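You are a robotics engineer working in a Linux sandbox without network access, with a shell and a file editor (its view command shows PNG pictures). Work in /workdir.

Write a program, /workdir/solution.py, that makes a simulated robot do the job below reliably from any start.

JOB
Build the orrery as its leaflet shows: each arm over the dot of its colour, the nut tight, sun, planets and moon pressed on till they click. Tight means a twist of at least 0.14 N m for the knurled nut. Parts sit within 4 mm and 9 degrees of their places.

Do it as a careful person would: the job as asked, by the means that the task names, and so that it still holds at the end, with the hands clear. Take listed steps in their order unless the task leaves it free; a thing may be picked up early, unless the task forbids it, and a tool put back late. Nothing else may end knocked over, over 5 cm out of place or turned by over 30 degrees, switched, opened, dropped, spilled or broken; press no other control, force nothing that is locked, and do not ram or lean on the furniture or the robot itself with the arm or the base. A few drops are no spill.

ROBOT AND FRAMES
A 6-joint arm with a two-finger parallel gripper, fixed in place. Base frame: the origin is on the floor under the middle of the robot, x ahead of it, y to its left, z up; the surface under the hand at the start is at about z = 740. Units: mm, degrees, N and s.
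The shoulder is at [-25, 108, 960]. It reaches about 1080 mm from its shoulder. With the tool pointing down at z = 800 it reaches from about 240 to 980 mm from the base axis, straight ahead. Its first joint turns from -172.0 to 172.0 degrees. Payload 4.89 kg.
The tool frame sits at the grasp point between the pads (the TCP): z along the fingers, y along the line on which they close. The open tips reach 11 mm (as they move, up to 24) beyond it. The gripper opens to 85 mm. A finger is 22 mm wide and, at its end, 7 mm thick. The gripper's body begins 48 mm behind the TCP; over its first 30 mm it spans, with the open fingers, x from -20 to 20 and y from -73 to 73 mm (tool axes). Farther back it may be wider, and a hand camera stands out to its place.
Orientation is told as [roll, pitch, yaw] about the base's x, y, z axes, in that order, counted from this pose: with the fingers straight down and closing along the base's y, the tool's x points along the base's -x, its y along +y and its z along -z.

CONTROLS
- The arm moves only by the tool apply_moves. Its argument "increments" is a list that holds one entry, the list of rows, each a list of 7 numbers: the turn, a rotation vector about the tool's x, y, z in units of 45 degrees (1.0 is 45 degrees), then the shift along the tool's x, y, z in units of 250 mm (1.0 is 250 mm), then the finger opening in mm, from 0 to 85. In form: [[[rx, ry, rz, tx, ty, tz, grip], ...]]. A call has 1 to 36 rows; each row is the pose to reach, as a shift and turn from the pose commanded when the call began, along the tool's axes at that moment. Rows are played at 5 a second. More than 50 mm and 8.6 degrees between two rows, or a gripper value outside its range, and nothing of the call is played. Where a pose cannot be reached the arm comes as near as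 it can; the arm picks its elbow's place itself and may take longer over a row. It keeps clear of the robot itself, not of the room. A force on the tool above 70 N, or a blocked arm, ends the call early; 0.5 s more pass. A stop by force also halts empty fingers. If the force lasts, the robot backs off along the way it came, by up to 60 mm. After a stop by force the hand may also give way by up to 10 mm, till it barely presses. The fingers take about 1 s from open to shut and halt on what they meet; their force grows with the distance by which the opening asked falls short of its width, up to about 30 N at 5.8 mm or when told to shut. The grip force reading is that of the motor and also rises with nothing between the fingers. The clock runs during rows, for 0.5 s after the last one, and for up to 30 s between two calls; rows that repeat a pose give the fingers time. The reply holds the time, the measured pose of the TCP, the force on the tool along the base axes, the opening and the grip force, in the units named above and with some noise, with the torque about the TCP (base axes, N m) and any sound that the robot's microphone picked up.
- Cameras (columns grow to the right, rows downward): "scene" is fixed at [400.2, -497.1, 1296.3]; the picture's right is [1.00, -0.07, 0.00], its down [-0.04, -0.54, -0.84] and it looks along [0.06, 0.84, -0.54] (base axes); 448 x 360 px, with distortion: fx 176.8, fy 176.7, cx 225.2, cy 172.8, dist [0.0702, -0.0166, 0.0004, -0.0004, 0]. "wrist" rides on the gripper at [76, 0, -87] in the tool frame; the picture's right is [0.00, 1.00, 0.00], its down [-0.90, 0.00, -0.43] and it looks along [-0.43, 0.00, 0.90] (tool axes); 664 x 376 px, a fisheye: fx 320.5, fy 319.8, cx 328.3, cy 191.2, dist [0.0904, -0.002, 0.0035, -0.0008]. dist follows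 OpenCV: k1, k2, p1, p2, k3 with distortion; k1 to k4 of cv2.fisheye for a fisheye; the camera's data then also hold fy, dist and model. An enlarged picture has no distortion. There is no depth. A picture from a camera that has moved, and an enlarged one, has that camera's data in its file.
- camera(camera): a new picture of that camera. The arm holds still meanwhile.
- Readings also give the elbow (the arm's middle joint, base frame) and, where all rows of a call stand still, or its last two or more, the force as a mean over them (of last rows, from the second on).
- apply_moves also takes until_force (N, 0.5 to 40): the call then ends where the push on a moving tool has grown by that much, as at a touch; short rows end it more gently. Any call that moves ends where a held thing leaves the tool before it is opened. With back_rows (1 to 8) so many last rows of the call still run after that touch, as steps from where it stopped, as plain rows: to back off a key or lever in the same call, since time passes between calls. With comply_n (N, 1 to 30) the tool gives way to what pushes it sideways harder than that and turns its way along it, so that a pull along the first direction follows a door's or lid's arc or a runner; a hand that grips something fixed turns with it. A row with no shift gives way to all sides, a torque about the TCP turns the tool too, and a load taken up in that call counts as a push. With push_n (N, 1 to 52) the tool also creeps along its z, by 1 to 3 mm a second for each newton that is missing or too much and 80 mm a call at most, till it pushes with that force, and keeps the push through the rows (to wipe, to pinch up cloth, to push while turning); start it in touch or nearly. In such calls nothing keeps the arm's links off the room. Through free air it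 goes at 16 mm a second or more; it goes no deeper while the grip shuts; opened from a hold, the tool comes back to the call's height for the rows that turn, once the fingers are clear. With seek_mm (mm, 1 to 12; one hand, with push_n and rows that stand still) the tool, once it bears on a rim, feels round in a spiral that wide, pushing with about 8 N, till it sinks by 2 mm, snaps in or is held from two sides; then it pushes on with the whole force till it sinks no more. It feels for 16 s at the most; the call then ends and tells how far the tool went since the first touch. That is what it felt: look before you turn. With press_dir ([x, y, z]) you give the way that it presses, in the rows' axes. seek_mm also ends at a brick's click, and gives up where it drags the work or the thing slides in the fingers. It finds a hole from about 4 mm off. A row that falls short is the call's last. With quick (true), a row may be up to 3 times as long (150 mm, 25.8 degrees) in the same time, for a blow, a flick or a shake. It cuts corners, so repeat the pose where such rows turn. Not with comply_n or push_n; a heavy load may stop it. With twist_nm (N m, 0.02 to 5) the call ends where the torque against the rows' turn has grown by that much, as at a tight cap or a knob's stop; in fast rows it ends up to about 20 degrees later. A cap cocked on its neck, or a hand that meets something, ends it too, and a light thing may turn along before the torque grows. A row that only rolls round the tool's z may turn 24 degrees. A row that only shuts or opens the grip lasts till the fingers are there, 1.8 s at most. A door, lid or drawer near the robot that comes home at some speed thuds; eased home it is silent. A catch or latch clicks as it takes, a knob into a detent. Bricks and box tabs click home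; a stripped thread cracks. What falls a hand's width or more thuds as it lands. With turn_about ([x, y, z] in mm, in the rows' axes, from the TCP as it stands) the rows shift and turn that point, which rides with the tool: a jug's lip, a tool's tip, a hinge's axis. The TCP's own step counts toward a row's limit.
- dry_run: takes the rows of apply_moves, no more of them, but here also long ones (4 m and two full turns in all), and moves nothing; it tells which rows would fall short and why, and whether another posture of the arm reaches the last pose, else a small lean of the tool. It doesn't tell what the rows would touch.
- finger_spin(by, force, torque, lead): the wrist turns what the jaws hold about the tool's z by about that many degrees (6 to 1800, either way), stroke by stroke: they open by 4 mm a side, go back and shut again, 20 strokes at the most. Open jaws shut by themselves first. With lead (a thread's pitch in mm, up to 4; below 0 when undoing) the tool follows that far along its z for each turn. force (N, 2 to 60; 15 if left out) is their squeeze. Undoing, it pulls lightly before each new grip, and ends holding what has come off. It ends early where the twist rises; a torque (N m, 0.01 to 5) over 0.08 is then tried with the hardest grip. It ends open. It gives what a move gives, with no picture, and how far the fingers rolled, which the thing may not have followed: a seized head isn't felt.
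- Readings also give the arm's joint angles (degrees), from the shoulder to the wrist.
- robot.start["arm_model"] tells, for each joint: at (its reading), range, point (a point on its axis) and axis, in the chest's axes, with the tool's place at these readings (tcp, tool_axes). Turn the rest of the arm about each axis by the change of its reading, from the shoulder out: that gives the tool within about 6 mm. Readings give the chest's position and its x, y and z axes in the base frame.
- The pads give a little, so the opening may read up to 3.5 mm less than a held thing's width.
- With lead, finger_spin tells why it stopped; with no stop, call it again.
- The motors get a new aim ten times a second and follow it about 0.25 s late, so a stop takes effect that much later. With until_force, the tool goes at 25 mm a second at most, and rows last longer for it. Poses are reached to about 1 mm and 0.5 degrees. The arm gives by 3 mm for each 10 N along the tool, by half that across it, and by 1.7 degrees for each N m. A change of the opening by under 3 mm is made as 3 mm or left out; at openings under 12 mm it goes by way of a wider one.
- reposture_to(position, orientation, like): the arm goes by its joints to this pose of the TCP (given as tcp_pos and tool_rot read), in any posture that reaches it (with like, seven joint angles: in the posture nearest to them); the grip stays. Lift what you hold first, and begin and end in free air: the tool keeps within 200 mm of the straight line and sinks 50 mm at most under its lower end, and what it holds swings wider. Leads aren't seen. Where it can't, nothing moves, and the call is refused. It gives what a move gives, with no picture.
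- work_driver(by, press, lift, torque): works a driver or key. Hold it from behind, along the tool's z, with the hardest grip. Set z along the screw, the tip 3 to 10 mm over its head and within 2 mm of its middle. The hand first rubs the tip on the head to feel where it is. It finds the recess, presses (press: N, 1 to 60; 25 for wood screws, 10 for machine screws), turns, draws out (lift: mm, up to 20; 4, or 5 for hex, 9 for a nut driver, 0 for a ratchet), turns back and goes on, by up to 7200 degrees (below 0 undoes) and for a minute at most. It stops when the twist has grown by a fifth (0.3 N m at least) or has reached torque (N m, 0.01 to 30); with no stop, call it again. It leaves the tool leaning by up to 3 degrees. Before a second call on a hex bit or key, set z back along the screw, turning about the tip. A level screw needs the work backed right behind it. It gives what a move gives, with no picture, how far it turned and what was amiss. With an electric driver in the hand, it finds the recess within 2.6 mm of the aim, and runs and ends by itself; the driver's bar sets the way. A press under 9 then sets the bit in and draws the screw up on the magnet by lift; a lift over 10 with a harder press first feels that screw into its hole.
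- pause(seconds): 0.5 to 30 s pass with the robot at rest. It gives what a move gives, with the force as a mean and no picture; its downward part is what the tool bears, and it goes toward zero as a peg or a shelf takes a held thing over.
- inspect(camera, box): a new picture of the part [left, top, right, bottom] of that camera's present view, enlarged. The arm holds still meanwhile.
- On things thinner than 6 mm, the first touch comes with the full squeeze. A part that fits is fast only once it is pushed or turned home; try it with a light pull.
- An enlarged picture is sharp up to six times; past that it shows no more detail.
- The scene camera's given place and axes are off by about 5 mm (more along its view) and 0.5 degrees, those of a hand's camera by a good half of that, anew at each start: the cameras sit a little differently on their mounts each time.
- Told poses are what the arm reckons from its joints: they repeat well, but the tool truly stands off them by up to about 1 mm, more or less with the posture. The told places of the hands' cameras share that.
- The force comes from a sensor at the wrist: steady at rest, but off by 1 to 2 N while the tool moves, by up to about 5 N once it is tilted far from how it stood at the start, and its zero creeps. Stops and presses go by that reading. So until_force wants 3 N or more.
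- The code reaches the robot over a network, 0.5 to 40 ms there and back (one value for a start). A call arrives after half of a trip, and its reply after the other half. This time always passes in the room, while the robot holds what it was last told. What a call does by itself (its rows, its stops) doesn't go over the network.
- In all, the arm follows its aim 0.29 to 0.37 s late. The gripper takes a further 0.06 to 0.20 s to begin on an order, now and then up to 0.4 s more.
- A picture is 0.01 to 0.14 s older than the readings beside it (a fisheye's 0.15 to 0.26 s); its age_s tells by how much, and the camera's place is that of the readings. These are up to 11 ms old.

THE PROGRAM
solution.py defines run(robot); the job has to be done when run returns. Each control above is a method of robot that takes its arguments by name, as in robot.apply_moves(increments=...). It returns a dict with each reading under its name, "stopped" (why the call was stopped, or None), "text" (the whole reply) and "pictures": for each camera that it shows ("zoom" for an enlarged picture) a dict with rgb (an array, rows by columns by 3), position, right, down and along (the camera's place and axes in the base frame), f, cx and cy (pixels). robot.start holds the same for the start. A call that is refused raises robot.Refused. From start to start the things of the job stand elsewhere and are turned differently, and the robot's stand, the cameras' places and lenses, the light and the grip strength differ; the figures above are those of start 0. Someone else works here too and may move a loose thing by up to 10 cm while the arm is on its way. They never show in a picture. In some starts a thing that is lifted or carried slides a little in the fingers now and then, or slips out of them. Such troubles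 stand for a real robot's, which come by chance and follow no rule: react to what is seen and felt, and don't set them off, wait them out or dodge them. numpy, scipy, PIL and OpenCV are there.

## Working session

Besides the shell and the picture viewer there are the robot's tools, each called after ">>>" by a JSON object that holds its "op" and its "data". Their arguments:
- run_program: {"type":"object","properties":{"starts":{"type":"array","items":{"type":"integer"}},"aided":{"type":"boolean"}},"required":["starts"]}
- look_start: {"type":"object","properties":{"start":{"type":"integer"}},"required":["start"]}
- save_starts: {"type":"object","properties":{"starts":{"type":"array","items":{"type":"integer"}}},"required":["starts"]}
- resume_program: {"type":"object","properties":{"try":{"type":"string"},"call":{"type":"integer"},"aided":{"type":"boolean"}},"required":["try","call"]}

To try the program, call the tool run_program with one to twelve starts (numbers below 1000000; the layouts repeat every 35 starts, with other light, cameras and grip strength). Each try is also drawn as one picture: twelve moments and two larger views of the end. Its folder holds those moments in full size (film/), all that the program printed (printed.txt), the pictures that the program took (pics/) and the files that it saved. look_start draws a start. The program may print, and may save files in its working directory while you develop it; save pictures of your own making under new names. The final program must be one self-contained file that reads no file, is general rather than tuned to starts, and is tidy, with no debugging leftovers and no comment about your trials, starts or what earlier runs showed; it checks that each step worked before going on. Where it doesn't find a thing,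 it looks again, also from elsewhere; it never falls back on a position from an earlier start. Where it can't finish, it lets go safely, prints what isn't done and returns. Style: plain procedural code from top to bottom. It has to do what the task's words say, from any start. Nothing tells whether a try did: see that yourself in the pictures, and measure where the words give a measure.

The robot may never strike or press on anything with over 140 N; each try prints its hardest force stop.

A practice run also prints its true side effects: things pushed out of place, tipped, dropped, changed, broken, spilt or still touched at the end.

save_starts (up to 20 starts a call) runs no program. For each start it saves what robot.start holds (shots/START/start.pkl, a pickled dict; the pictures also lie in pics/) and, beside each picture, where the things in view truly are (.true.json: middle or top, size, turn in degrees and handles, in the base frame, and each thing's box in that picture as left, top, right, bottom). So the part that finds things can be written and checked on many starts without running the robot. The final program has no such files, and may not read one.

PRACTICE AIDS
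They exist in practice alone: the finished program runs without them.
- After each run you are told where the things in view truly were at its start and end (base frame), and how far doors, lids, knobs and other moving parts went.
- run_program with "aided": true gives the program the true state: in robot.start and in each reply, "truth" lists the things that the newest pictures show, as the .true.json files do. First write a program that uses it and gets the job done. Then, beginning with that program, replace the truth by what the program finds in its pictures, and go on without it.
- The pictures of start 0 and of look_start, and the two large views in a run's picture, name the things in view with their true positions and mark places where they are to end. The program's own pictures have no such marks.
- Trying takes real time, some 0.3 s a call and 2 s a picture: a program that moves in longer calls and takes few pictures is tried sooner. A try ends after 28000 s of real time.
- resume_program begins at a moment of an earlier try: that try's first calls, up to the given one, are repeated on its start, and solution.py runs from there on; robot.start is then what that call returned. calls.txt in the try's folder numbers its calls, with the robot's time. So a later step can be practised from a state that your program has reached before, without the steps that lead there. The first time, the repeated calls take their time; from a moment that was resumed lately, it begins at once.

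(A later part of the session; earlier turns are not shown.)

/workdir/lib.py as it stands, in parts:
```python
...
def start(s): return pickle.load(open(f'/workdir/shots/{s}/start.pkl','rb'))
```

View /tmp/m.png

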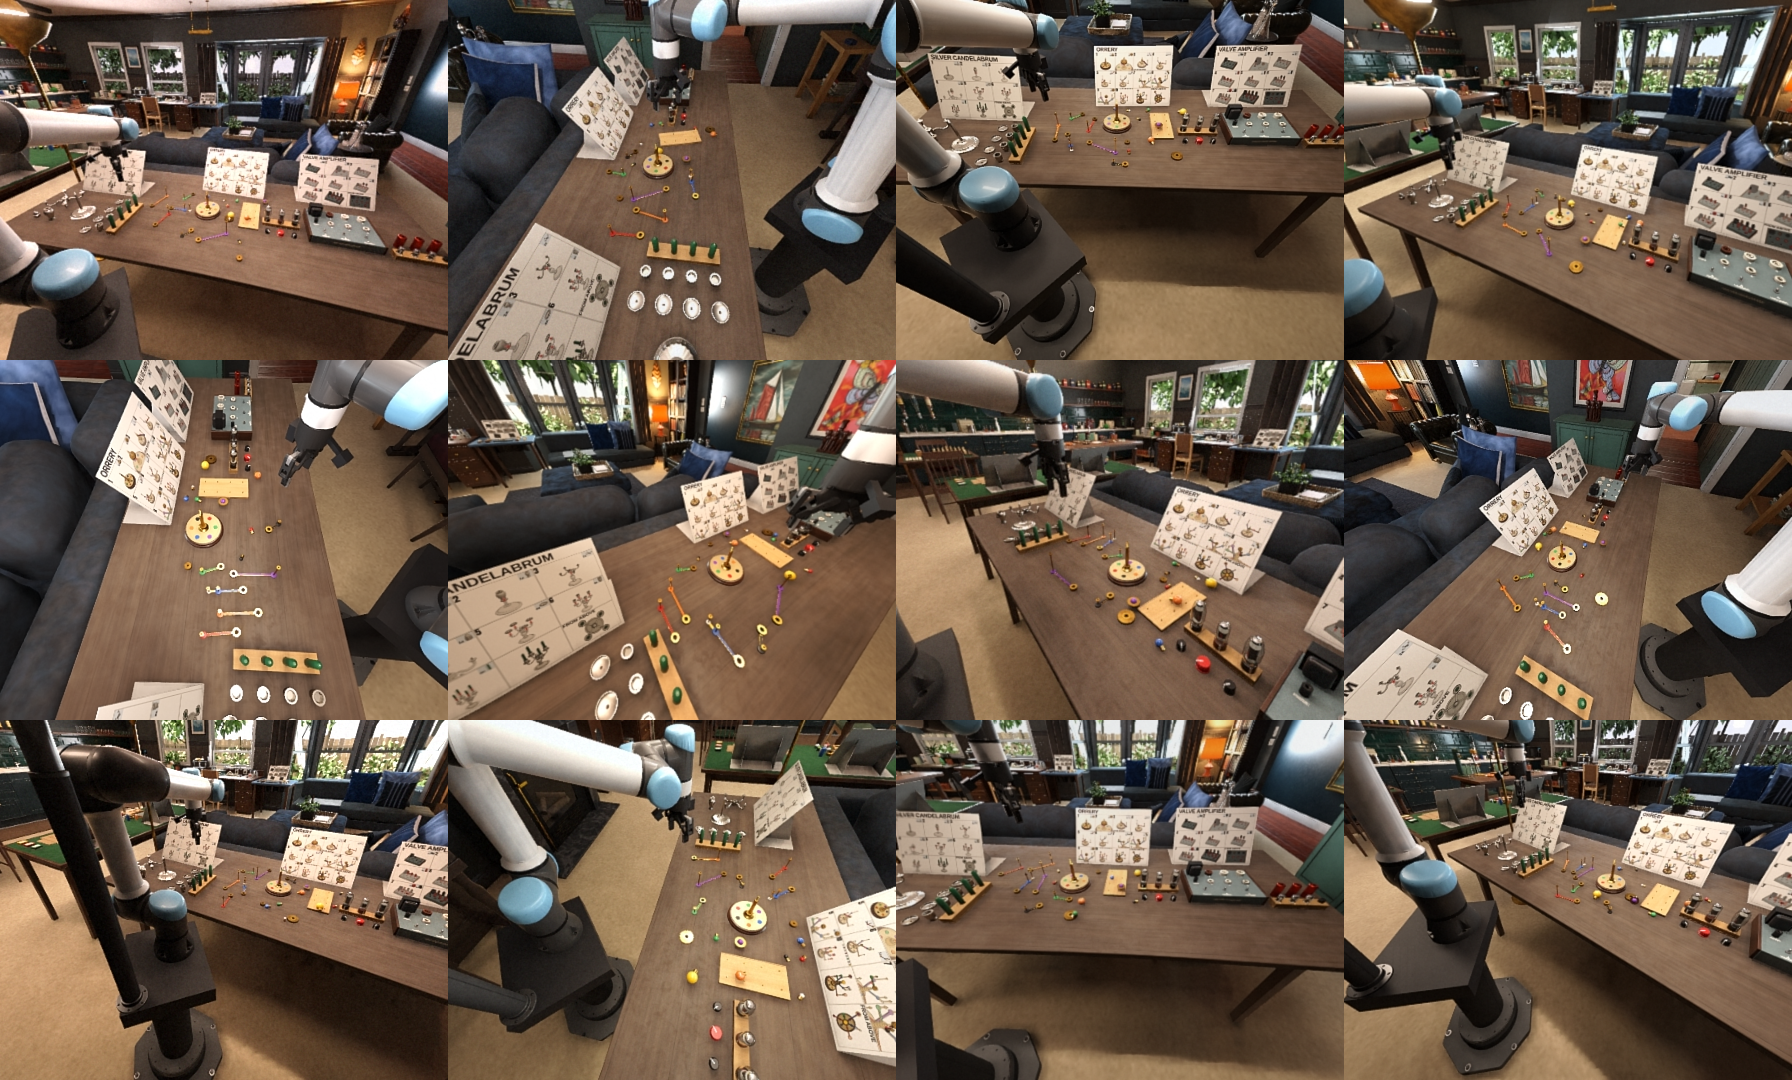

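View /tmp/m2.png

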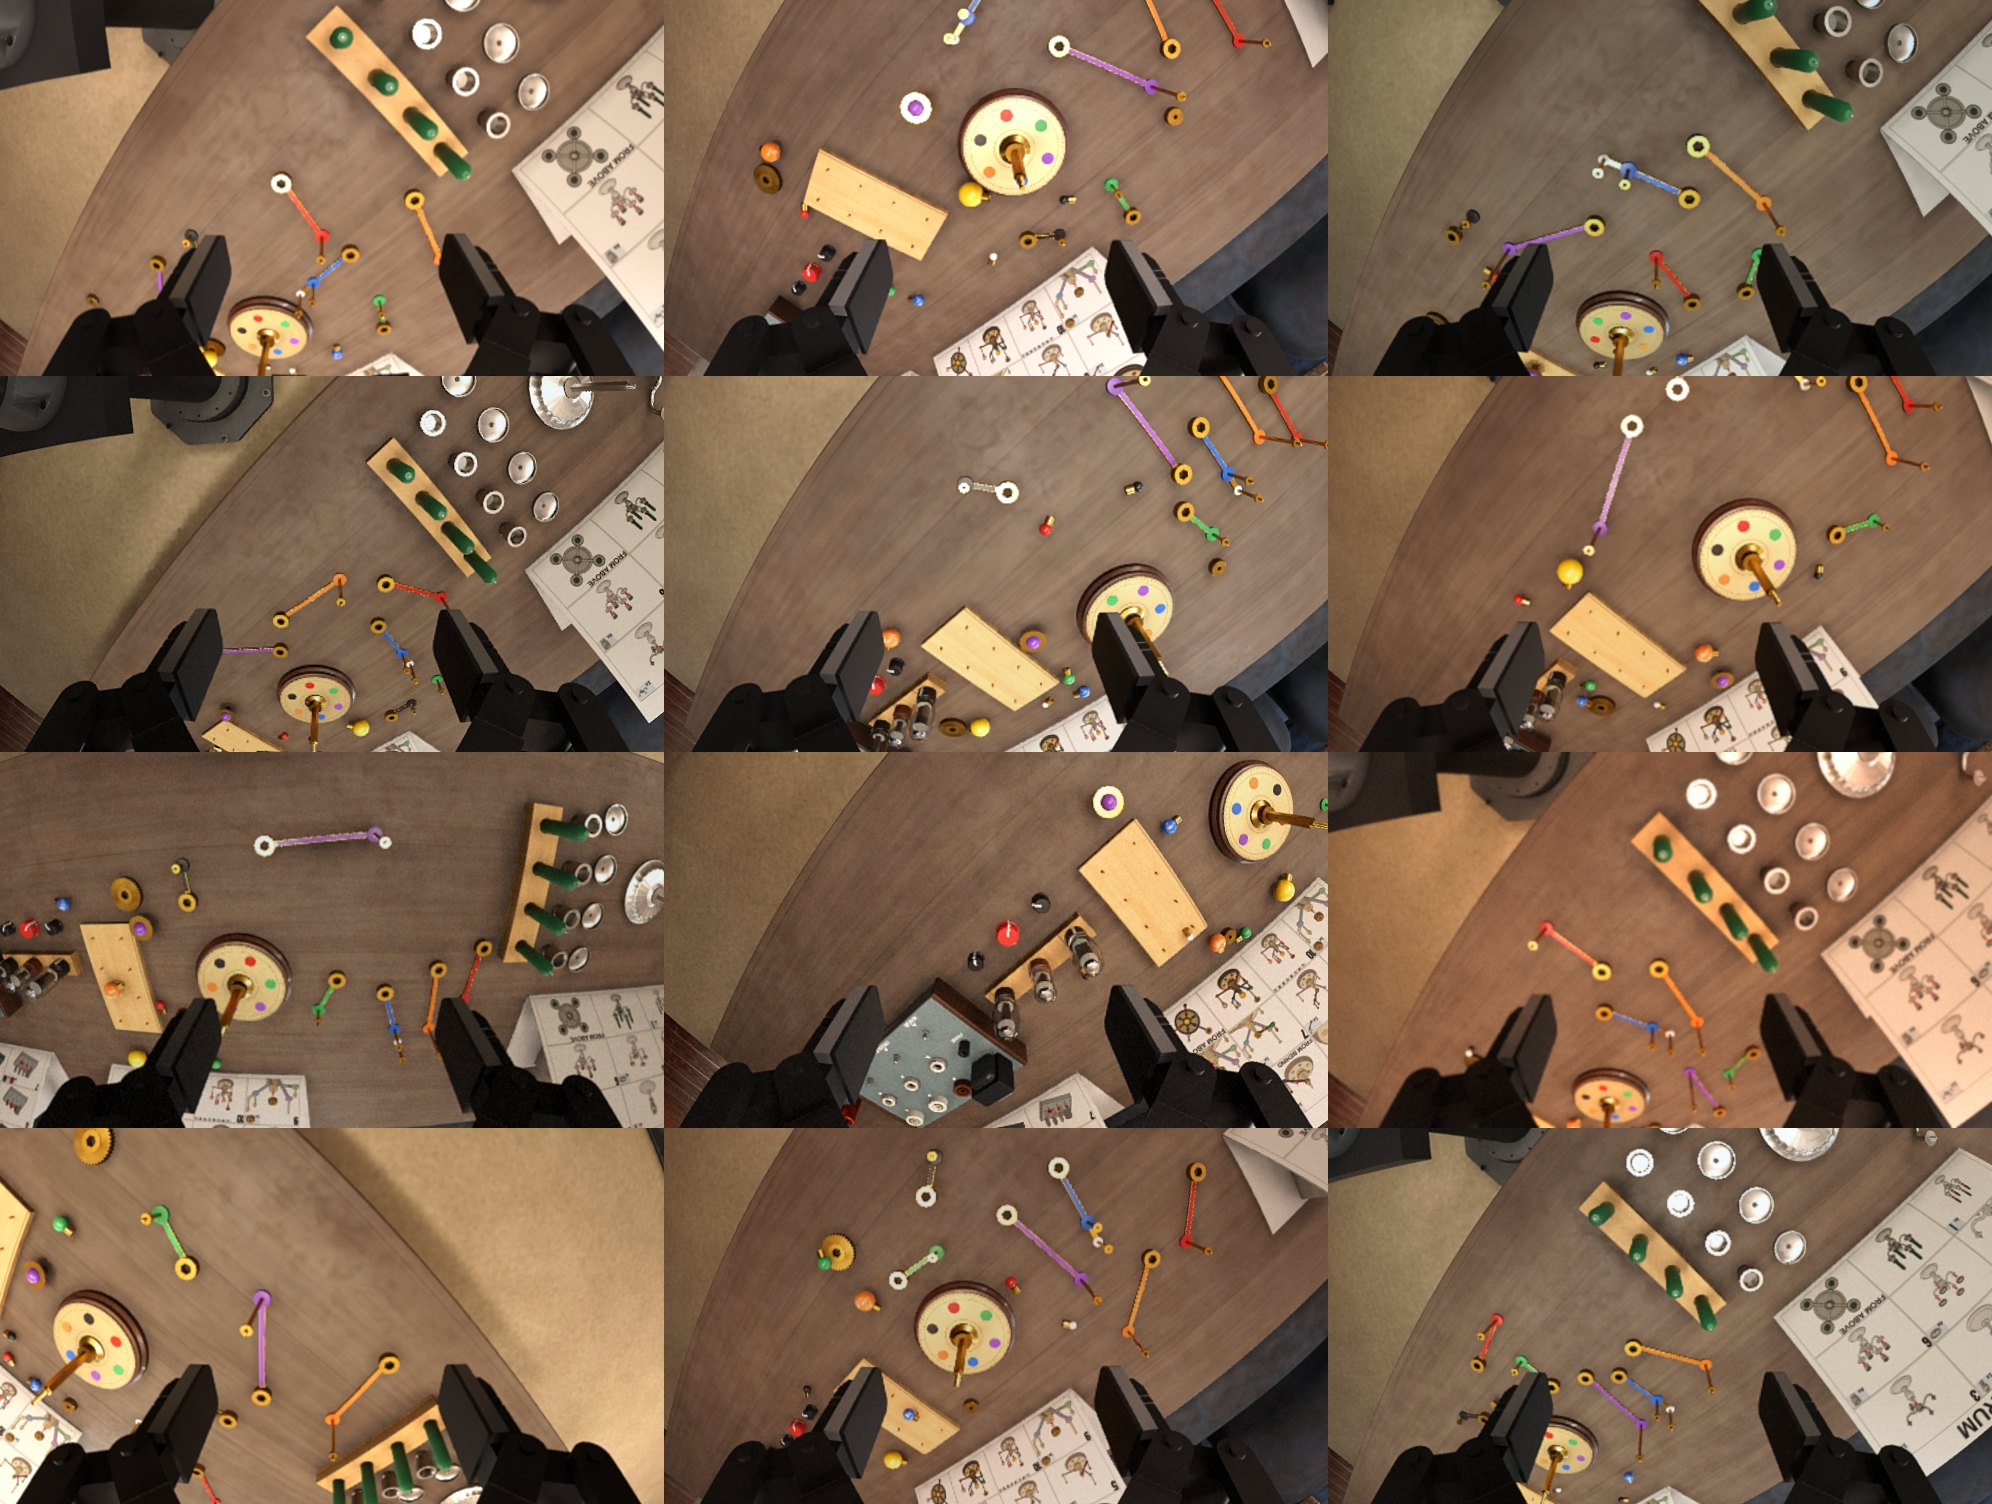

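```bash
cd /workdir; cat > mot.py <<'E'
import numpy as np, cv2, pickle
from scipy.spatial.transform import Rotation as Rot
R0=np.diag([-1.,1,-1])
class S: pass
def rot_of(rpy): return Rot.from_euler('xyz',rpy,degrees=True).as_matrix()@R0
def rpy_of(R): return Rot.from_matrix(R@R0).as_euler('xyz',degrees=True)
def init(robot):
    S.robot=robot; S.r=robot.start
    S.p=np.array(S.r['tcp_pos'],float); S.R=rot_of(S.r['tool_rot']); S.g=min(85,S.r['grip_width'])
def go(p,R=None,g=None,step=45,**kw):
    R=S.R if R is None else R; g=S.g if g is None else g
    p=np.array(p,float)
    while True:
        d=S.R.T@(p-S.p); w=Rot.from_matrix(S.R.T@R).as_rotvec(degrees=True)
        n=max(1,int(np.ceil(max(np.linalg.norm(d)/step,np.linalg.norm(w)/8))))
        m=min(n,36)
        rows=[[*(w*i/n/45),*(d*i/n/250),g] for i in range(1,m+1)]
        r=S.r=S.robot.apply_moves(increments=[[[float(x) for x in row] for row in rows]],**kw)
        S.p=S.p+S.R@d*m/n; S.R=S.R@Rot.from_rotvec(w*m/n,degrees=True).as_matrix(); S.g=g
        if r['stopped']:
            print('stopped',r['stopped']); S.p=np.array(r['tcp_pos']); S.R=rot_of(r['tool_rot']); return r
        if m==n: return r
CAM=np.array([76,0,-87.]); CAX=np.array([-0.43,0,0.9]); CAX/=np.linalg.norm(CAX)
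def look_pose(target,dist,yaw,pitch):
    R=rot_of([0,pitch,yaw]); c=np.array(target)-R@CAX*dist
    return c-R@CAM,R
E
cat > explore1.py <<'E'
def run(robot):
    init(robot)
    def z(box): 
        r=robot.inspect(camera='wrist',box=box); print({k:(v if k!='rgb' else v.shape) for k,v in r['pictures']['zoom'].items()}); return r
    # leaflet
    p,R=look_pose([960,330,860],330,38,-30)
    r=go(p,R); print(r['text'], r['pictures'].keys())
    r=robot.camera(camera='wrist'); print(r['text'])
    z([150,40,500,300])
    p,R=look_pose([776,249,800],260,38,0)
    r=go(p,R); print(r['text'])
    r=robot.camera(camera='wrist')
    z([230,90,430,290])
    z([290,130,370,210])
E
cat mot.py explore1.py > solution.py
```

```text
(no output)
```

>>> {"op": "run_program", "data": {"starts": [0], "aided": true}}

```text
start 0: the program ran to its end; ended at 4 s after 7 calls; force stops 0; side effects: none; picture: runs/004_start0/film.png
truly, at the start (base frame, mm): orrery base middle [776.0, 249.0, 812.0], turned -34.0 degrees; gear wheel middle [683.0, 10.0, 745.0], turned -117.0 degrees; purple arm middle [672.0, 343.0, 786.0], turned 32.0 degrees; orange arm middle [481.0, 239.0, 780.0], turned -47.0 degrees; red arm middle [510.0, 421.0, 774.0], turned 44.0 degrees; blue arm middle [634.0, 429.0, 768.0], turned 21.0 degrees; green arm middle [915.0, 298.0, 762.0], turned -45.0 degrees; black arm middle [604.0, 206.0, 756.0], turned -142.0 degrees; purple planet middle [671.0, 64.0, 755.0], turned 78.0 degrees; orange planet middle [888.0, -3.0, 765.0], turned -91.0 degrees; red planet middle [947.0, 213.0, 747.0], turned -102.0 degrees; blue planet middle [1033.0, 84.0, 761.0], turned -141.0 degrees; green planet middle [803.0, 39.0, 748.0], turned 170.0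 degrees; black planet middle [774.0, -30.0, 746.0], turned 139.0 degrees; knurled nut middle [805.0, 412.0, 746.0], turned 7.0 degrees; yellow sun middle [875.0, 104.0, 756.0], turned 30.0 degrees
truly, at the end (base frame, mm): orrery base middle [776.0, 249.0, 812.0], turned -34.0 degrees; gear wheel middle [683.0, 10.0, 745.0], turned -117.0 degrees; purple arm middle [672.0, 343.0, 786.0], turned 32.0 degrees; orange arm middle [481.0, 239.0, 780.0], turned -47.0 degrees; red arm middle [510.0, 421.0, 774.0], turned 44.0 degrees; blue arm middle [634.0, 429.0, 768.0], turned 21.0 degrees; green arm middle [915.0, 298.0, 762.0], turned -45.0 degrees; black arm middle [604.0, 206.0, 756.0], turned -142.0 degrees; purple planet middle [671.0, 64.0, 755.0], turned 78.0 degrees; orange planet middle [888.0, -3.0, 765.0], turned -91.0 degrees; red planet middle [947.0, 213.0, 747.0], turned -102.0 degrees; blue planet middle [1033.0, 84.0, 761.0], turned -141.0 degrees; white moon middle [917.0, 174.0, 746.0], turned -8.0 degrees; green planet middle [803.0, 39.0, 748.0], turned 170.0 degrees; black planet middle [774.0, -30.0, 746.0], turned 139.0 degrees; knurled nut middle [805.0, 412.0, 746.0], turned 7.0 degrees
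time_s: 2.8
tcp_pos: [832.5, 228.8, 1009.6]
tool_rot: [0.1, -29.8, 38.0]
ft_force: [-1.8, -1.2, 0.8]
wrist_torque: [0.08, -0.27, 0.04]
grip_width: 85.0
gripper_force: 0.1
joint angles: [1.7, 32.1, 0.0, 79.1, 136.0, 72.8, -32.5]
elbow: [286.0, 13.9, 1319.9]
joints allow a turn about the tool's z of: [200.0, -140.0]
chest position: [-0.0, 0.0, 959.9]
chest axes: [[1.0, -0.0002, 0.0], [0.0002, 1.0, 0.0], [0.0, 0.0, 1.0]] dict_keys([])
taken
{'position': array([ 747.3,  161.5, 1048.4]), 'right': array([-0.6159,  0.7878,  0.0013]), 'down': array([0.4504, 0.3508, 0.8211]), 'along': array([ 0.6464,  0.5062, -0.5709]), 'f': 529.7, 'cx': 339.2, 'cy': 375.4, 'age_s': 0.216, 'rgb': (664, 664, 3)}
time_s: 4.3
tcp_pos: [747.5, 226.7, 948.0]
tool_rot: [-0.2, 0.0, 38.0]
ft_force: [0.2, 0.1, -0.1]
wrist_torque: [0.0, 0.01, 0.01]
grip_width: 85.0
gripper_force: 0.0
joint angles: [7.6, 34.1, 0.0, 74.0, 108.3, 90.1, -30.4]
elbow: [295.0, 38.9, 1312.2]
joints allow a turn about the tool's z of: [200.0, -140.0]
chest position: [-0.0, 0.0, 959.9]
chest axes: [[1.0, 0.0001, 0.0], [-0.0001, 1.0, 0.0], [0.0, 0.0, 1.0]]
{'position': array([ 688.6,  180.3, 1035.5]), 'right': array([-0.6161,  0.7877, -0.0029]), 'down': array([0.7108, 0.5575, 0.429 ]), 'along': array([ 0.3396,  0.2622, -0.9032]), 'f': 1010.3, 'cx': 326.0, 'cy': 336.1, 'age_s': 0.206, 'rgb': (664, 664, 3)}
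{'position': array([ 688.7,  180.3, 1035.4]), 'right': array([-0.6161,  0.7877, -0.0028]), 'down': array([0.7109, 0.5576, 0.4286]), 'along': array([ 0.3392,  0.2621, -0.9034]), 'f': 2477.0, 'cx': 318.6, 'cy': 499.0, 'age_s': 0.203, 'rgb': (664, 664, 3)}
```

```bash
cd /workdir; ls -R runs/004_start0; cat runs/004_start0/calls.txt
```

```text
runs/004_start0:
calls.txt
film
film.png
pics
printed.txt
solution.py

runs/004_start0/film:
00_0s.png
01_0s.png
02_0s.png
03_0s.png
04_0s.png
05_0s.png
06_4s.png
07_4s.png
08_4s.png
09_4s.png
10_4s.png
11_4s.png

runs/004_start0/pics:
000_scene.json
000_scene.png
000_wrist.json
000_wrist.png
002_wrist.json
002_wrist.png
003_zoom.json
003_zoom.png
005_wrist.json
005_wrist.png
006_zoom.json
006_zoom.png
007_zoom.json
007_zoom.png
1 2.8 s apply_moves
2 2.8 s camera
3 2.8 s inspect
4 4.3 s apply_moves
5 4.3 s camera
6 4.3 s inspect
7 4.3 s inspect
```

View /workdir/runs/004_start0/film.png

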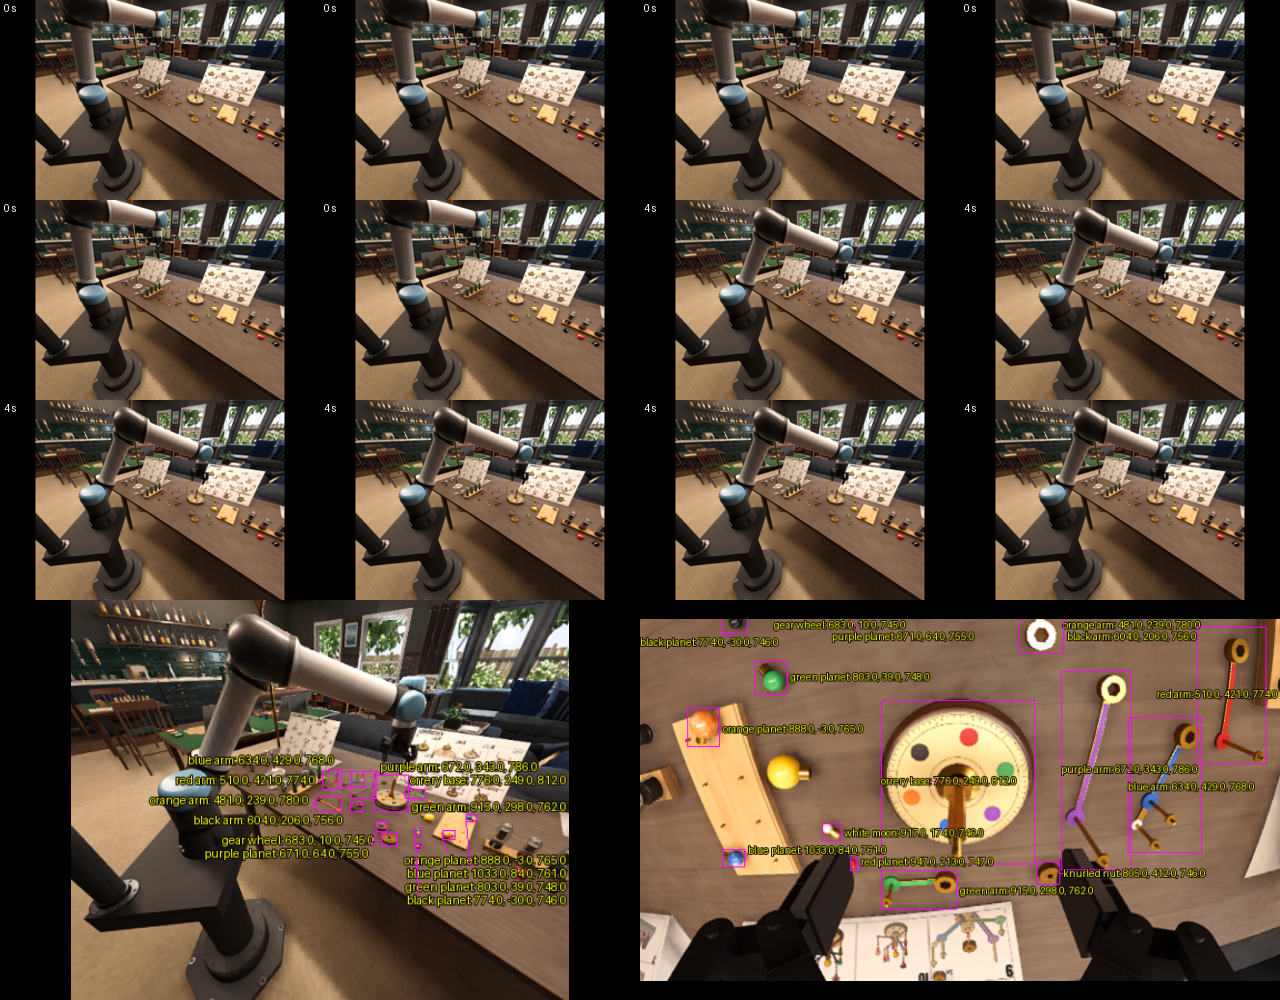

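View /workdir/runs/004_start0/pics/003_zoom.png

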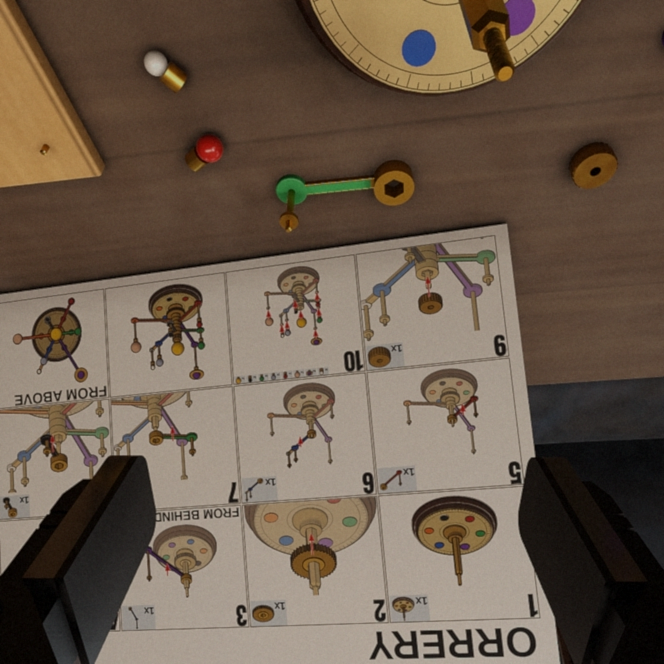

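View /workdir/runs/004_start0/pics/002_wrist.png

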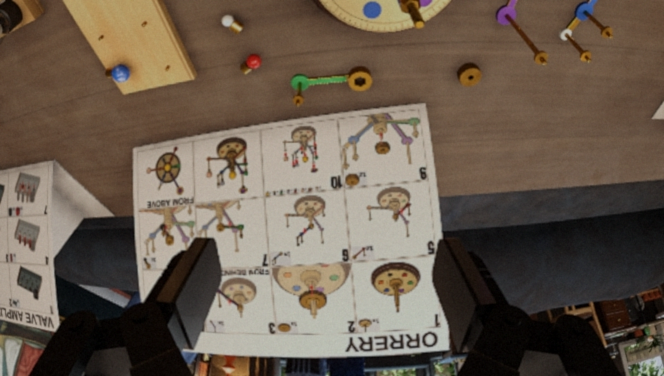

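View /workdir/runs/004_start0/pics/006_zoom.png

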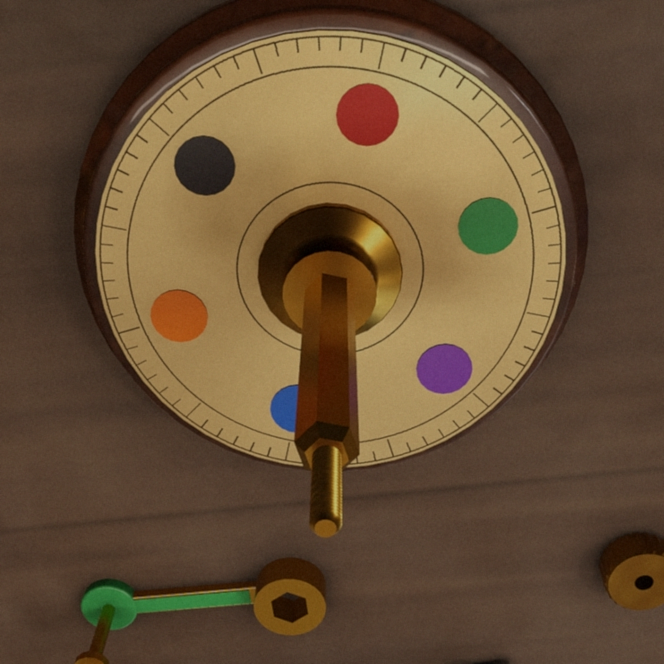

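View /workdir/runs/004_start0/pics/007_zoom.png

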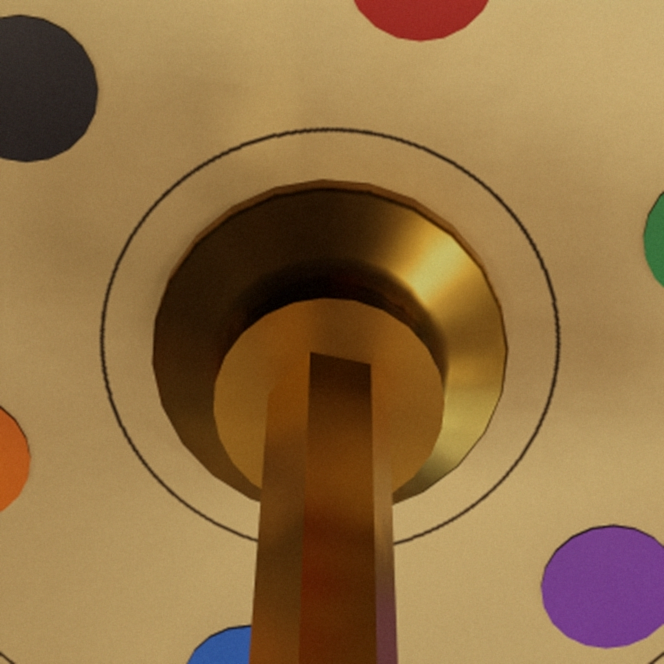

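```bash
cd /workdir; cat >> mot.py <<'E'
def cam_now():
    R=rot_of(S.r['tool_rot']); p=np.array(S.r['tcp_pos'])
    return p+R@CAM, R@np.array([0,1.,0]), R@np.array([-0.9032,0,-0.4291]), R@np.array([-0.4291,0,0.9032])
def fish(P):
    w=S.robot.start['pictures']['wrist'] if 'wrist' in S.robot.start.get('pictures',{}) else S.w
    c,r,d,a=cam_now(); v=np.array(P)-c; x,y,z=v@r,v@d,v@a
    rr=np.hypot(x,y); th=np.arctan2(rr,z); k=w['dist']
    t=th*(1+k[0]*th**2+k[1]*th**4+k[2]*th**6+k[3]*th**8)
    return w['cx']+w['f']*x/max(rr,1e-9)*t, w['cy']+w['fy']*y/max(rr,1e-9)*t
def zoom_at(P,half):
    u,v=fish(P)
    return S.robot.inspect(camera='wrist',box=[int(u-half),int(v-half),int(u+half),int(v+half)])
E
cat > explore1.py <<'E'
def run(robot):
    init(robot)
    def z(box): 
        r=robot.inspect(camera='wrist',box=box); return r
    p,R=look_pose([1030,250,800],330,30,-42)
    r=go(p,R); print(r['text'])
    r=robot.camera(camera='wrist'); print(r['truth'])
    for y in (20,110):
      for x in (180,290,400):
        z([x,y,x+130,y+130])
E
cat mot.py explore1.py > solution.py
```

```text
(no output)
```

>>> {"op": "run_program", "data": {"starts": [0], "aided": true}}

```text
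start 0: the program ran to its end; ended at 4 s after 8 calls; force stops 0; side effects: none; picture: runs/005_start0/film.png
truly, at the start (base frame, mm): orrery base middle [776.0, 249.0, 812.0], turned -34.0 degrees; gear wheel middle [683.0, 10.0, 745.0], turned -117.0 degrees; purple arm middle [672.0, 343.0, 786.0], turned 32.0 degrees; orange arm middle [481.0, 239.0, 780.0], turned -47.0 degrees; red arm middle [510.0, 421.0, 774.0], turned 44.0 degrees; blue arm middle [634.0, 429.0, 768.0], turned 21.0 degrees; green arm middle [915.0, 298.0, 762.0], turned -45.0 degrees; black arm middle [604.0, 206.0, 756.0], turned -142.0 degrees; purple planet middle [671.0, 64.0, 755.0], turned 78.0 degrees; orange planet middle [888.0, -3.0, 765.0], turned -91.0 degrees; red planet middle [947.0, 213.0, 747.0], turned -102.0 degrees; blue planet middle [1033.0, 84.0, 761.0], turned -141.0 degrees; green planet middle [803.0, 39.0, 748.0], turned 170.0 degrees; black planet middle [774.0, -30.0, 746.0], turned 139.0 degrees; knurled nut middle [805.0, 412.0, 746.0], turned 7.0 degrees; yellow sun middle [875.0, 104.0, 756.0], turned 30.0 degrees
truly, at the end (base frame, mm): orrery base middle [776.0, 249.0, 812.0], turned -34.0 degrees; gear wheel middle [683.0, 10.0, 745.0], turned -117.0 degrees; purple arm middle [672.0, 343.0, 786.0], turned 32.0 degrees; orange arm middle [481.0, 239.0, 780.0], turned -47.0 degrees; red arm middle [510.0, 421.0, 774.0], turned 44.0 degrees; blue arm middle [634.0, 429.0, 768.0], turned 21.0 degrees; green arm middle [915.0, 298.0, 762.0], turned -45.0 degrees; black arm middle [604.0, 206.0, 756.0], turned -142.0 degrees; purple planet middle [671.0, 64.0, 755.0], turned 78.0 degrees; orange planet middle [888.0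, -3.0, 765.0], turned -91.0 degrees; red planet middle [947.0, 213.0, 747.0], turned -102.0 degrees; blue planet middle [1033.0, 84.0, 761.0], turned -141.0 degrees; white moon middle [917.0, 174.0, 746.0], turned -8.0 degrees; green planet middle [803.0, 39.0, 748.0], turned 170.0 degrees; black planet middle [774.0, -30.0, 746.0], turned 139.0 degrees; knurled nut middle [805.0, 412.0, 746.0], turned 7.0 degrees

joint angles: [-5.1, 40.2, 0.0, 89.7, 166.4, 67.5, -27.5]
elbow: [334.0, -18.1, 1283.9]
joints allow a turn about the tool's z of: [200.0, -140.0]
chest position: [-0.0, 0.0, 959.9]
chest axes: [[1.0, 0.0, 0.0], [0.0, 1.0, 0.0], [0.0, 0.0, 1.0]]
[{'name': 'orrery base', 'centre': [776.0, 249.0, 812.0], 'size': [156.0, 156.0, 145.0], 'yaw': -34.0, 'tilt': 0, 'foot_top_z': [740.0, 885.0]}, {'name': 'gear wheel', 'centre': [683.0, 10.0, 745.0], 'size': [54.0, 54.0, 10.0], 'yaw': -117.0, 'tilt': 0, 'foot_top_z': [740.0, 750.0]}, {'name': 'purple arm', 'centre': [672.0, 343.0, 786.0], 'size': [166.0, 26.0, 92.0], 'yaw': 32.0, 'tilt': 0, 'foot_top_z': [740.0, 832.0]}, {'name': 'orange arm', 'centre': [481.0, 239.0, 780.0], 'size': [146.0, 26.0, 80.0], 'yaw': -47.0, 'tilt': 0, 'foot_top_z': [740.0, 820.0]}, {'name': 'red arm', 'centre': [510.0, 421.0, 774.0], 'size': [126.0, 26.0, 68.0], 'yaw': 44.0, 'tilt': 0, 'foot_top_z': [740.0, 808.0]}, {'name': 'blue arm', 'centre': [634.0, 429.0, 768.0], 'size': [136.0, 26.0, 56.0], 'yaw': 21.0, 'tilt': 0, 'foot_top_z': [740.0, 796.0]}, {'name': 'green arm', 'centre': [915.0, 298.0, 762.0], 'size': [92.0, 26.0, 43.0], 'yaw': -45.0, 'tilt': 0, 'foot_top_z': [740.0, 783.0]}, {'name': 'black arm', 'centre': [604.0, 206.0, 756.0], 'size': [76.0, 26.0, 31.0], 'yaw': -142.0, 'tilt': 0, 'foot_top_z': [740.0, 771.0]}, {'name': 'purple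 planet', 'centre': [671.0, 64.0, 755.0], 'size': [40.0, 39.0, 31.0], 'yaw': 78.0, 'tilt': 0, 'foot_top_z': [740.0, 771.0]}, {'name': 'orange planet', 'centre': [888.0, -3.0, 765.0], 'size': [30.0, 29.0, 39.0], 'yaw': -91.0, 'tilt': 77, 'foot_top_z': [747.0, 783.0]}, {'name': 'red planet', 'centre': [947.0, 213.0, 747.0], 'size': [16.0, 15.0, 25.0], 'yaw': -102.0, 'tilt': 82, 'foot_top_z': [738.0, 756.0]}, {'name': 'blue planet', 'centre': [1033.0, 84.0, 761.0], 'size': [21.0, 20.0, 30.0], 'yaw': -141.0, 'tilt': 76, 'foot_top_z': [747.0, 774.0]}, {'name': 'white moon', 'centre': [917.0, 174.0, 746.0], 'size': [12.0, 11.0, 21.0], 'yaw': -8.0, 'tilt': 88, 'foot_top_z': [739.0, 752.0]}, {'name': 'green planet', 'centre': [803.0, 39.0, 748.0], 'size': [20.0, 19.0, 29.0], 'yaw': 170.0, 'tilt': 78, 'foot_top_z': [736.0, 761.0]}, {'name': 'black planet', 'centre': [774.0, -30.0, 746.0], 'size': [14.0, 13.0, 23.0], 'yaw': 139.0, 'tilt': 85, 'foot_top_z': [739.0, 754.0]}, {'name': 'knurled nut', 'centre': [805.0, 412.0, 746.0], 'size': [27.0, 27.0, 12.0], 'yaw': 7.0, 'tilt': 0, 'foot_top_z': [740.0, 752.0]}]
```

```bash
cd /workdir; cat > mont.py <<'E'
import sys,cv2,numpy as np,glob
# mont.py out cols scale rot files...
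out,cols,sc,rot=sys.argv[1],int(sys.argv[2]),float(sys.argv[3]),int(sys.argv[4])
ims=[]
for f in sys.argv[5:]:
    im=cv2.imread(f)
    if rot: im=im[::-1,::-1].copy()
    im=cv2.resize(im,None,fx=sc,fy=sc,interpolation=cv2.INTER_AREA)
    cv2.putText(im,f.split('/')[-1][:-4],(3,14),0,0.5,(0,255,255),1)
    ims.append(im)
h=max(i.shape[0] for i in ims);w=max(i.shape[1] for i in ims)
ims=[cv2.copyMakeBorder(i,0,h-i.shape[0],0,w-i.shape[1],0) for i in ims]
while len(ims)%cols: ims.append(ims[0]*0)
cv2.imwrite(out,np.vstack([np.hstack(ims[i:i+cols]) for i in range(0,len(ims),cols)]))
E
python3 mont.py /tmp/m.png 3 1 1 $(ls -r runs/005_start0/pics/*zoom.png)
```

```text
(no output)
```

View /tmp/m.png

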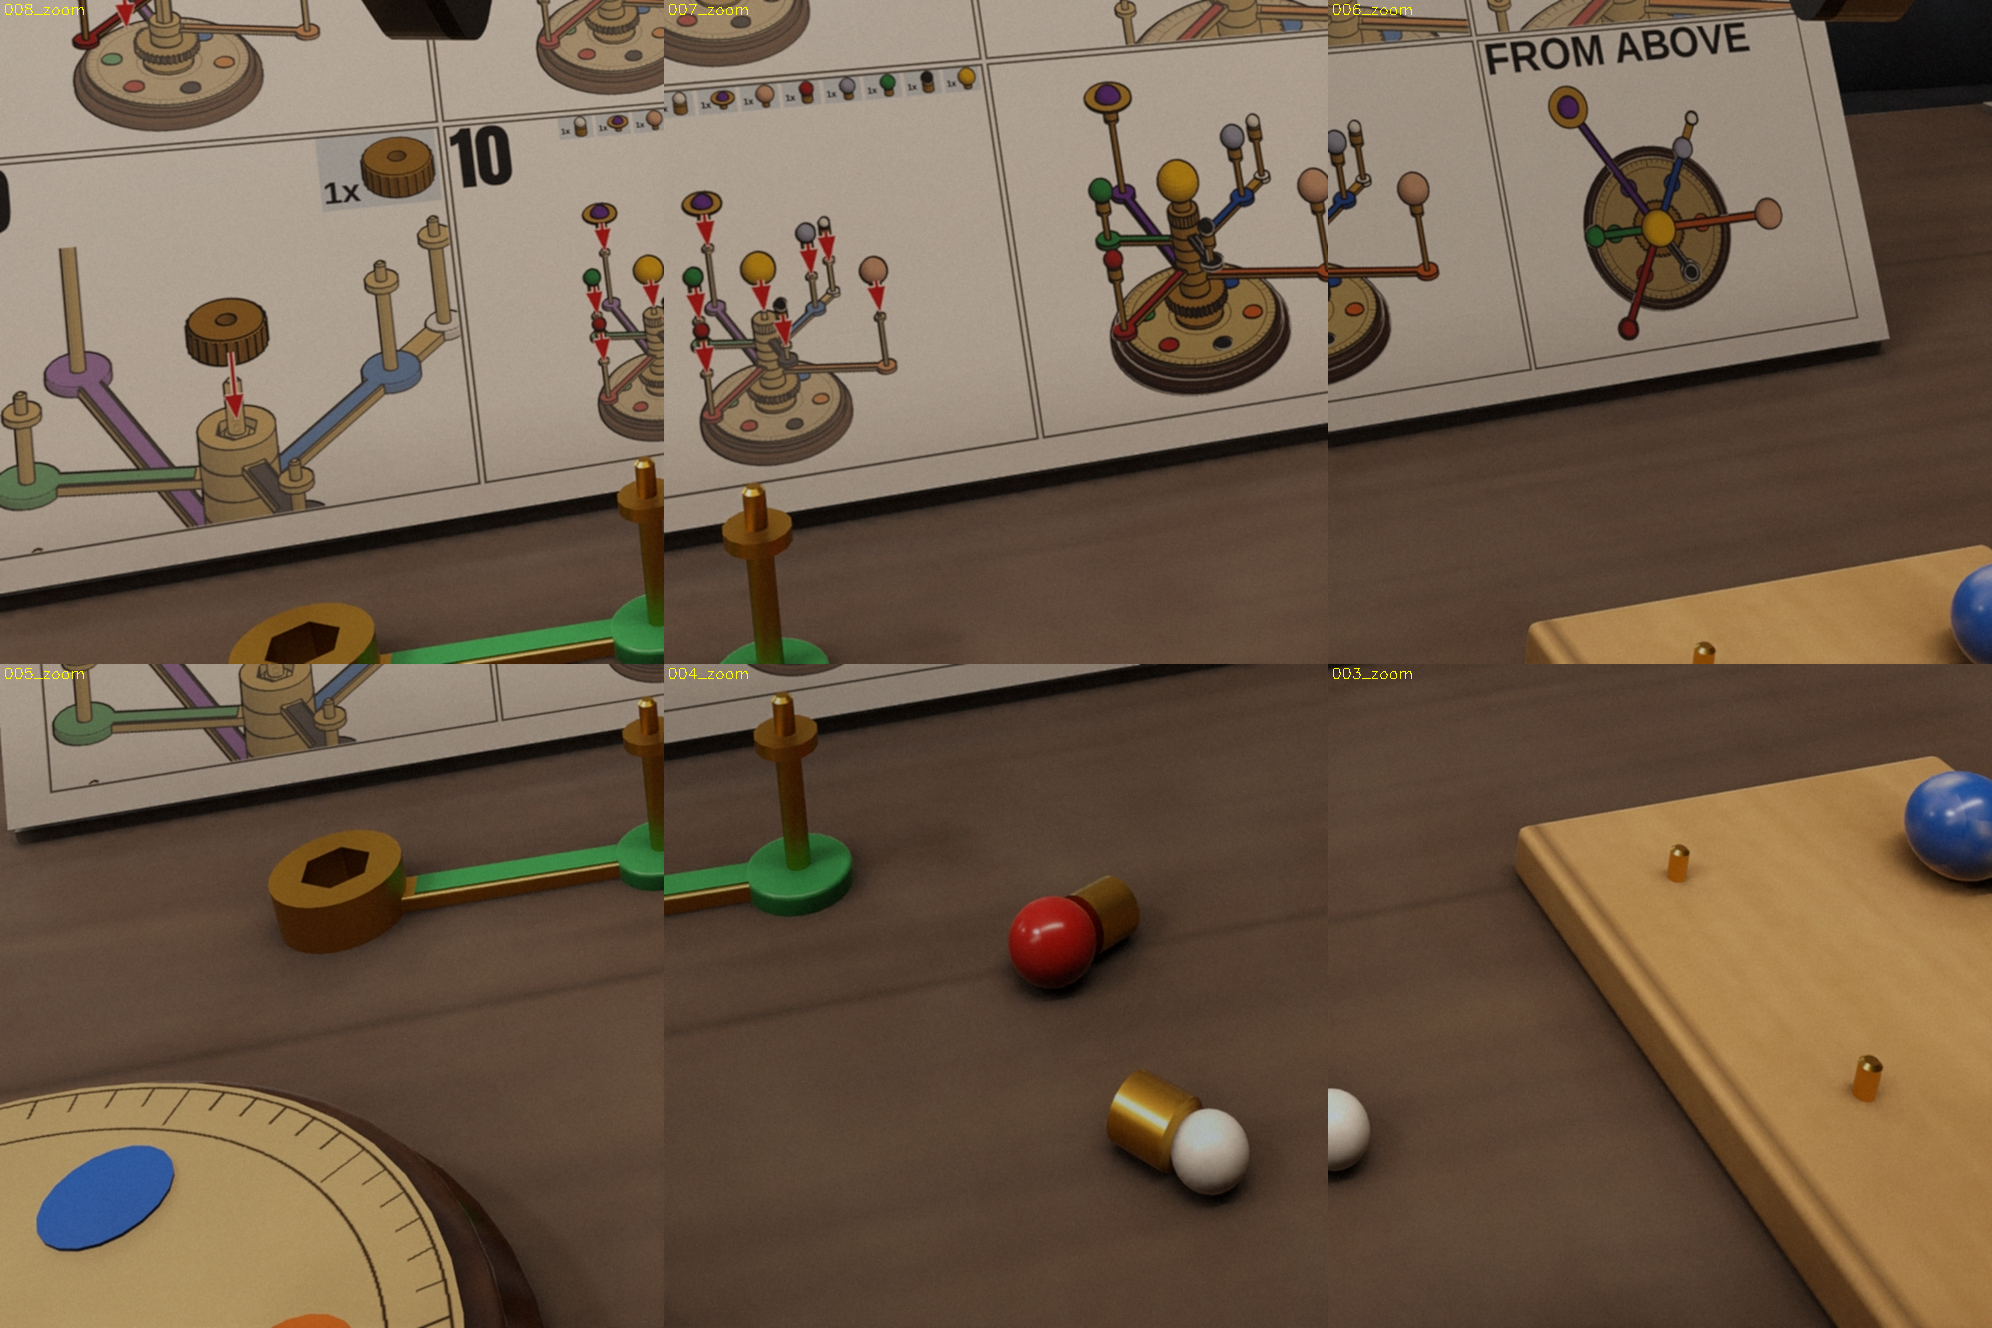

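```bash
cd /workdir; cat > explore1.py <<'E'
def run(robot):
    init(robot)
    def z(box): 
        r=robot.inspect(camera='wrist',box=box); return r
    p,R=look_pose([1030,250,960],330,30,-48)
    go(S.p+[0,0,80])
    r=go(p,R); print(r['text'])
    r=robot.camera(camera='wrist')
    for x in (160,280,400):
        z([x,70,x+140,210])
    go([700,150,1080],rot_of([0,0,30]))
    T={t['name']:t for t in r['truth']}
    for n in ['gear wheel','purple planet','yellow sun','orange planet','blue planet','green planet','black planet','knurled nut','blue arm','black arm']:
        c=np.array(T[n]['centre'])
        p,R=look_pose(c+[0,0,30],200,np.degrees(np.arctan2(c[1],c[0])),-25)
        go([*S.p[:2],960]); go([*p[:2],960],R); go(p)
        zoom_at(c,55 if 'arm' not in n else 110)
    go([*S.p[:2],1000]);
    c=np.array([776,249,830])
    p,R=look_pose(c,260,18,-55)
    go([*p[:2],1000],R); go(p)
    zoom_at(c,110); zoom_at(c+[0,0,35],55)
E
cat mot.py explore1.py > solution.py
```

```text
(no output)
```

>>> {"op": "run_program", "data": {"starts": [0], "aided": true}}

```text
start 0: the program crashed; ended at 14 s after 15 calls; force stops 0; side effects: none; picture: runs/006_start0/film.png
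truly, at the start (base frame, mm): orrery base middle [776.0, 249.0, 812.0], turned -34.0 degrees; gear wheel middle [683.0, 10.0, 745.0], turned -117.0 degrees; purple arm middle [672.0, 343.0, 786.0], turned 32.0 degrees; orange arm middle [481.0, 239.0, 780.0], turned -47.0 degrees; red arm middle [510.0, 421.0, 774.0], turned 44.0 degrees; blue arm middle [634.0, 429.0, 768.0], turned 21.0 degrees; green arm middle [915.0, 298.0, 762.0], turned -45.0 degrees; black arm middle [604.0, 206.0, 756.0], turned -142.0 degrees; purple planet middle [671.0, 64.0, 755.0], turned 78.0 degrees; orange planet middle [888.0, -3.0, 765.0], turned -91.0 degrees; red planet middle [947.0, 213.0, 747.0], turned -102.0 degrees; blue planet middle [1033.0, 84.0, 761.0], turned -141.0 degrees; green planet middle [803.0, 39.0, 748.0], turned 170.0 degrees; black planet middle [774.0, -30.0, 746.0], turned 139.0 degrees; knurled nut middle [805.0, 412.0, 746.0], turned 7.0 degrees; yellow sun middle [875.0, 104.0, 756.0], turned 30.0 degrees
truly, at the end (base frame, mm): orrery base middle [776.0, 249.0, 812.0], turned -34.0 degrees; gear wheel middle [683.0, 10.0, 745.0], turned -117.0 degrees; purple arm middle [672.0, 343.0, 786.0], turned 32.0 degrees; orange arm middle [481.0, 239.0, 780.0], turned -47.0 degrees; red arm middle [510.0, 421.0, 774.0], turned 44.0 degrees; blue arm middle [634.0, 429.0, 768.0], turned 21.0 degrees; green arm middle [915.0, 298.0, 762.0], turned -45.0 degrees; black arm middle [604.0, 206.0, 756.0], turned -142.0 degrees; purple planet middle [671.0, 64.0, 755.0], turned 78.0 degrees; orange planet middle [888.0, -3.0, 765.0], turned -91.0 degrees; red planet middle [947.0, 213.0, 747.0], turned -102.0 degrees; blue planet middle [1033.0, 84.0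, 761.0], turned -141.0 degrees; white moon middle [917.0, 174.0, 746.0], turned -8.0 degrees; green planet middle [803.0, 39.0, 748.0], turned 170.0 degrees; black planet middle [774.0, -30.0, 746.0], turned 139.0 degrees; knurled nut middle [805.0, 412.0, 746.0], turned 7.0 degrees
time_s: 4.4
tcp_pos: [856.3, 148.7, 1051.9]
tool_rot: [0.0, -47.8, 29.9]
ft_force: [-3.1, -2.5, 0.4]
wrist_torque: [0.15, -0.41, 0.14]
grip_width: 85.0
gripper_force: 0.1
joint angles: [-6.7, 29.3, 0.0, 88.5, 159.3, 63.7, -26.6]
elbow: [267.1, -17.0, 1331.1]
joints allow a turn about the tool's z of: [200.0, -140.0]
chest position: [-0.0, 0.0, 959.9]
chest axes: [[1.0, -0.0002, 0.0], [0.0002, 1.0, 0.0], [0.0, 0.0, 1.0]]
Traceback (most recent call last):
  File "solution.py", line 52, in run
    c=np.array(T[n]['centre'])
               ~^^^
KeyError: 'yellow sun'
```

```bash
cd /workdir; python3 mont.py /tmp/m.png 3 1 1 $(ls -r runs/006_start0/pics/*zoom.png); cat > explore1.py <<'E'
def run(robot):
    init(robot)
    T={t['name']:t for t in robot.start['truth']}
    go([700,150,1080],rot_of([0,0,30]))
    for n in ['yellow sun','orange planet','blue planet','green planet','black planet','knurled nut','blue arm','black arm']:
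        c=np.array(T[n]['centre'])
        p,R=look_pose(c+[0,0,30],200,np.degrees(np.arctan2(c[1],c[0])),-25)
        go([*S.p[:2],960]); go([*p[:2],960],R); go(p)
        zoom_at(c,55 if 'arm' not in n else 110)
    go([*S.p[:2],1000]);
    c=np.array([776,249,830])
    p,R=look_pose(c,260,18,-55)
    go([*p[:2],1000],R); go(p)
    zoom_at(c,110); zoom_at(c+[0,0,35],55)
E
cat mot.py explore1.py > solution.py
```

```text
(no output)
```

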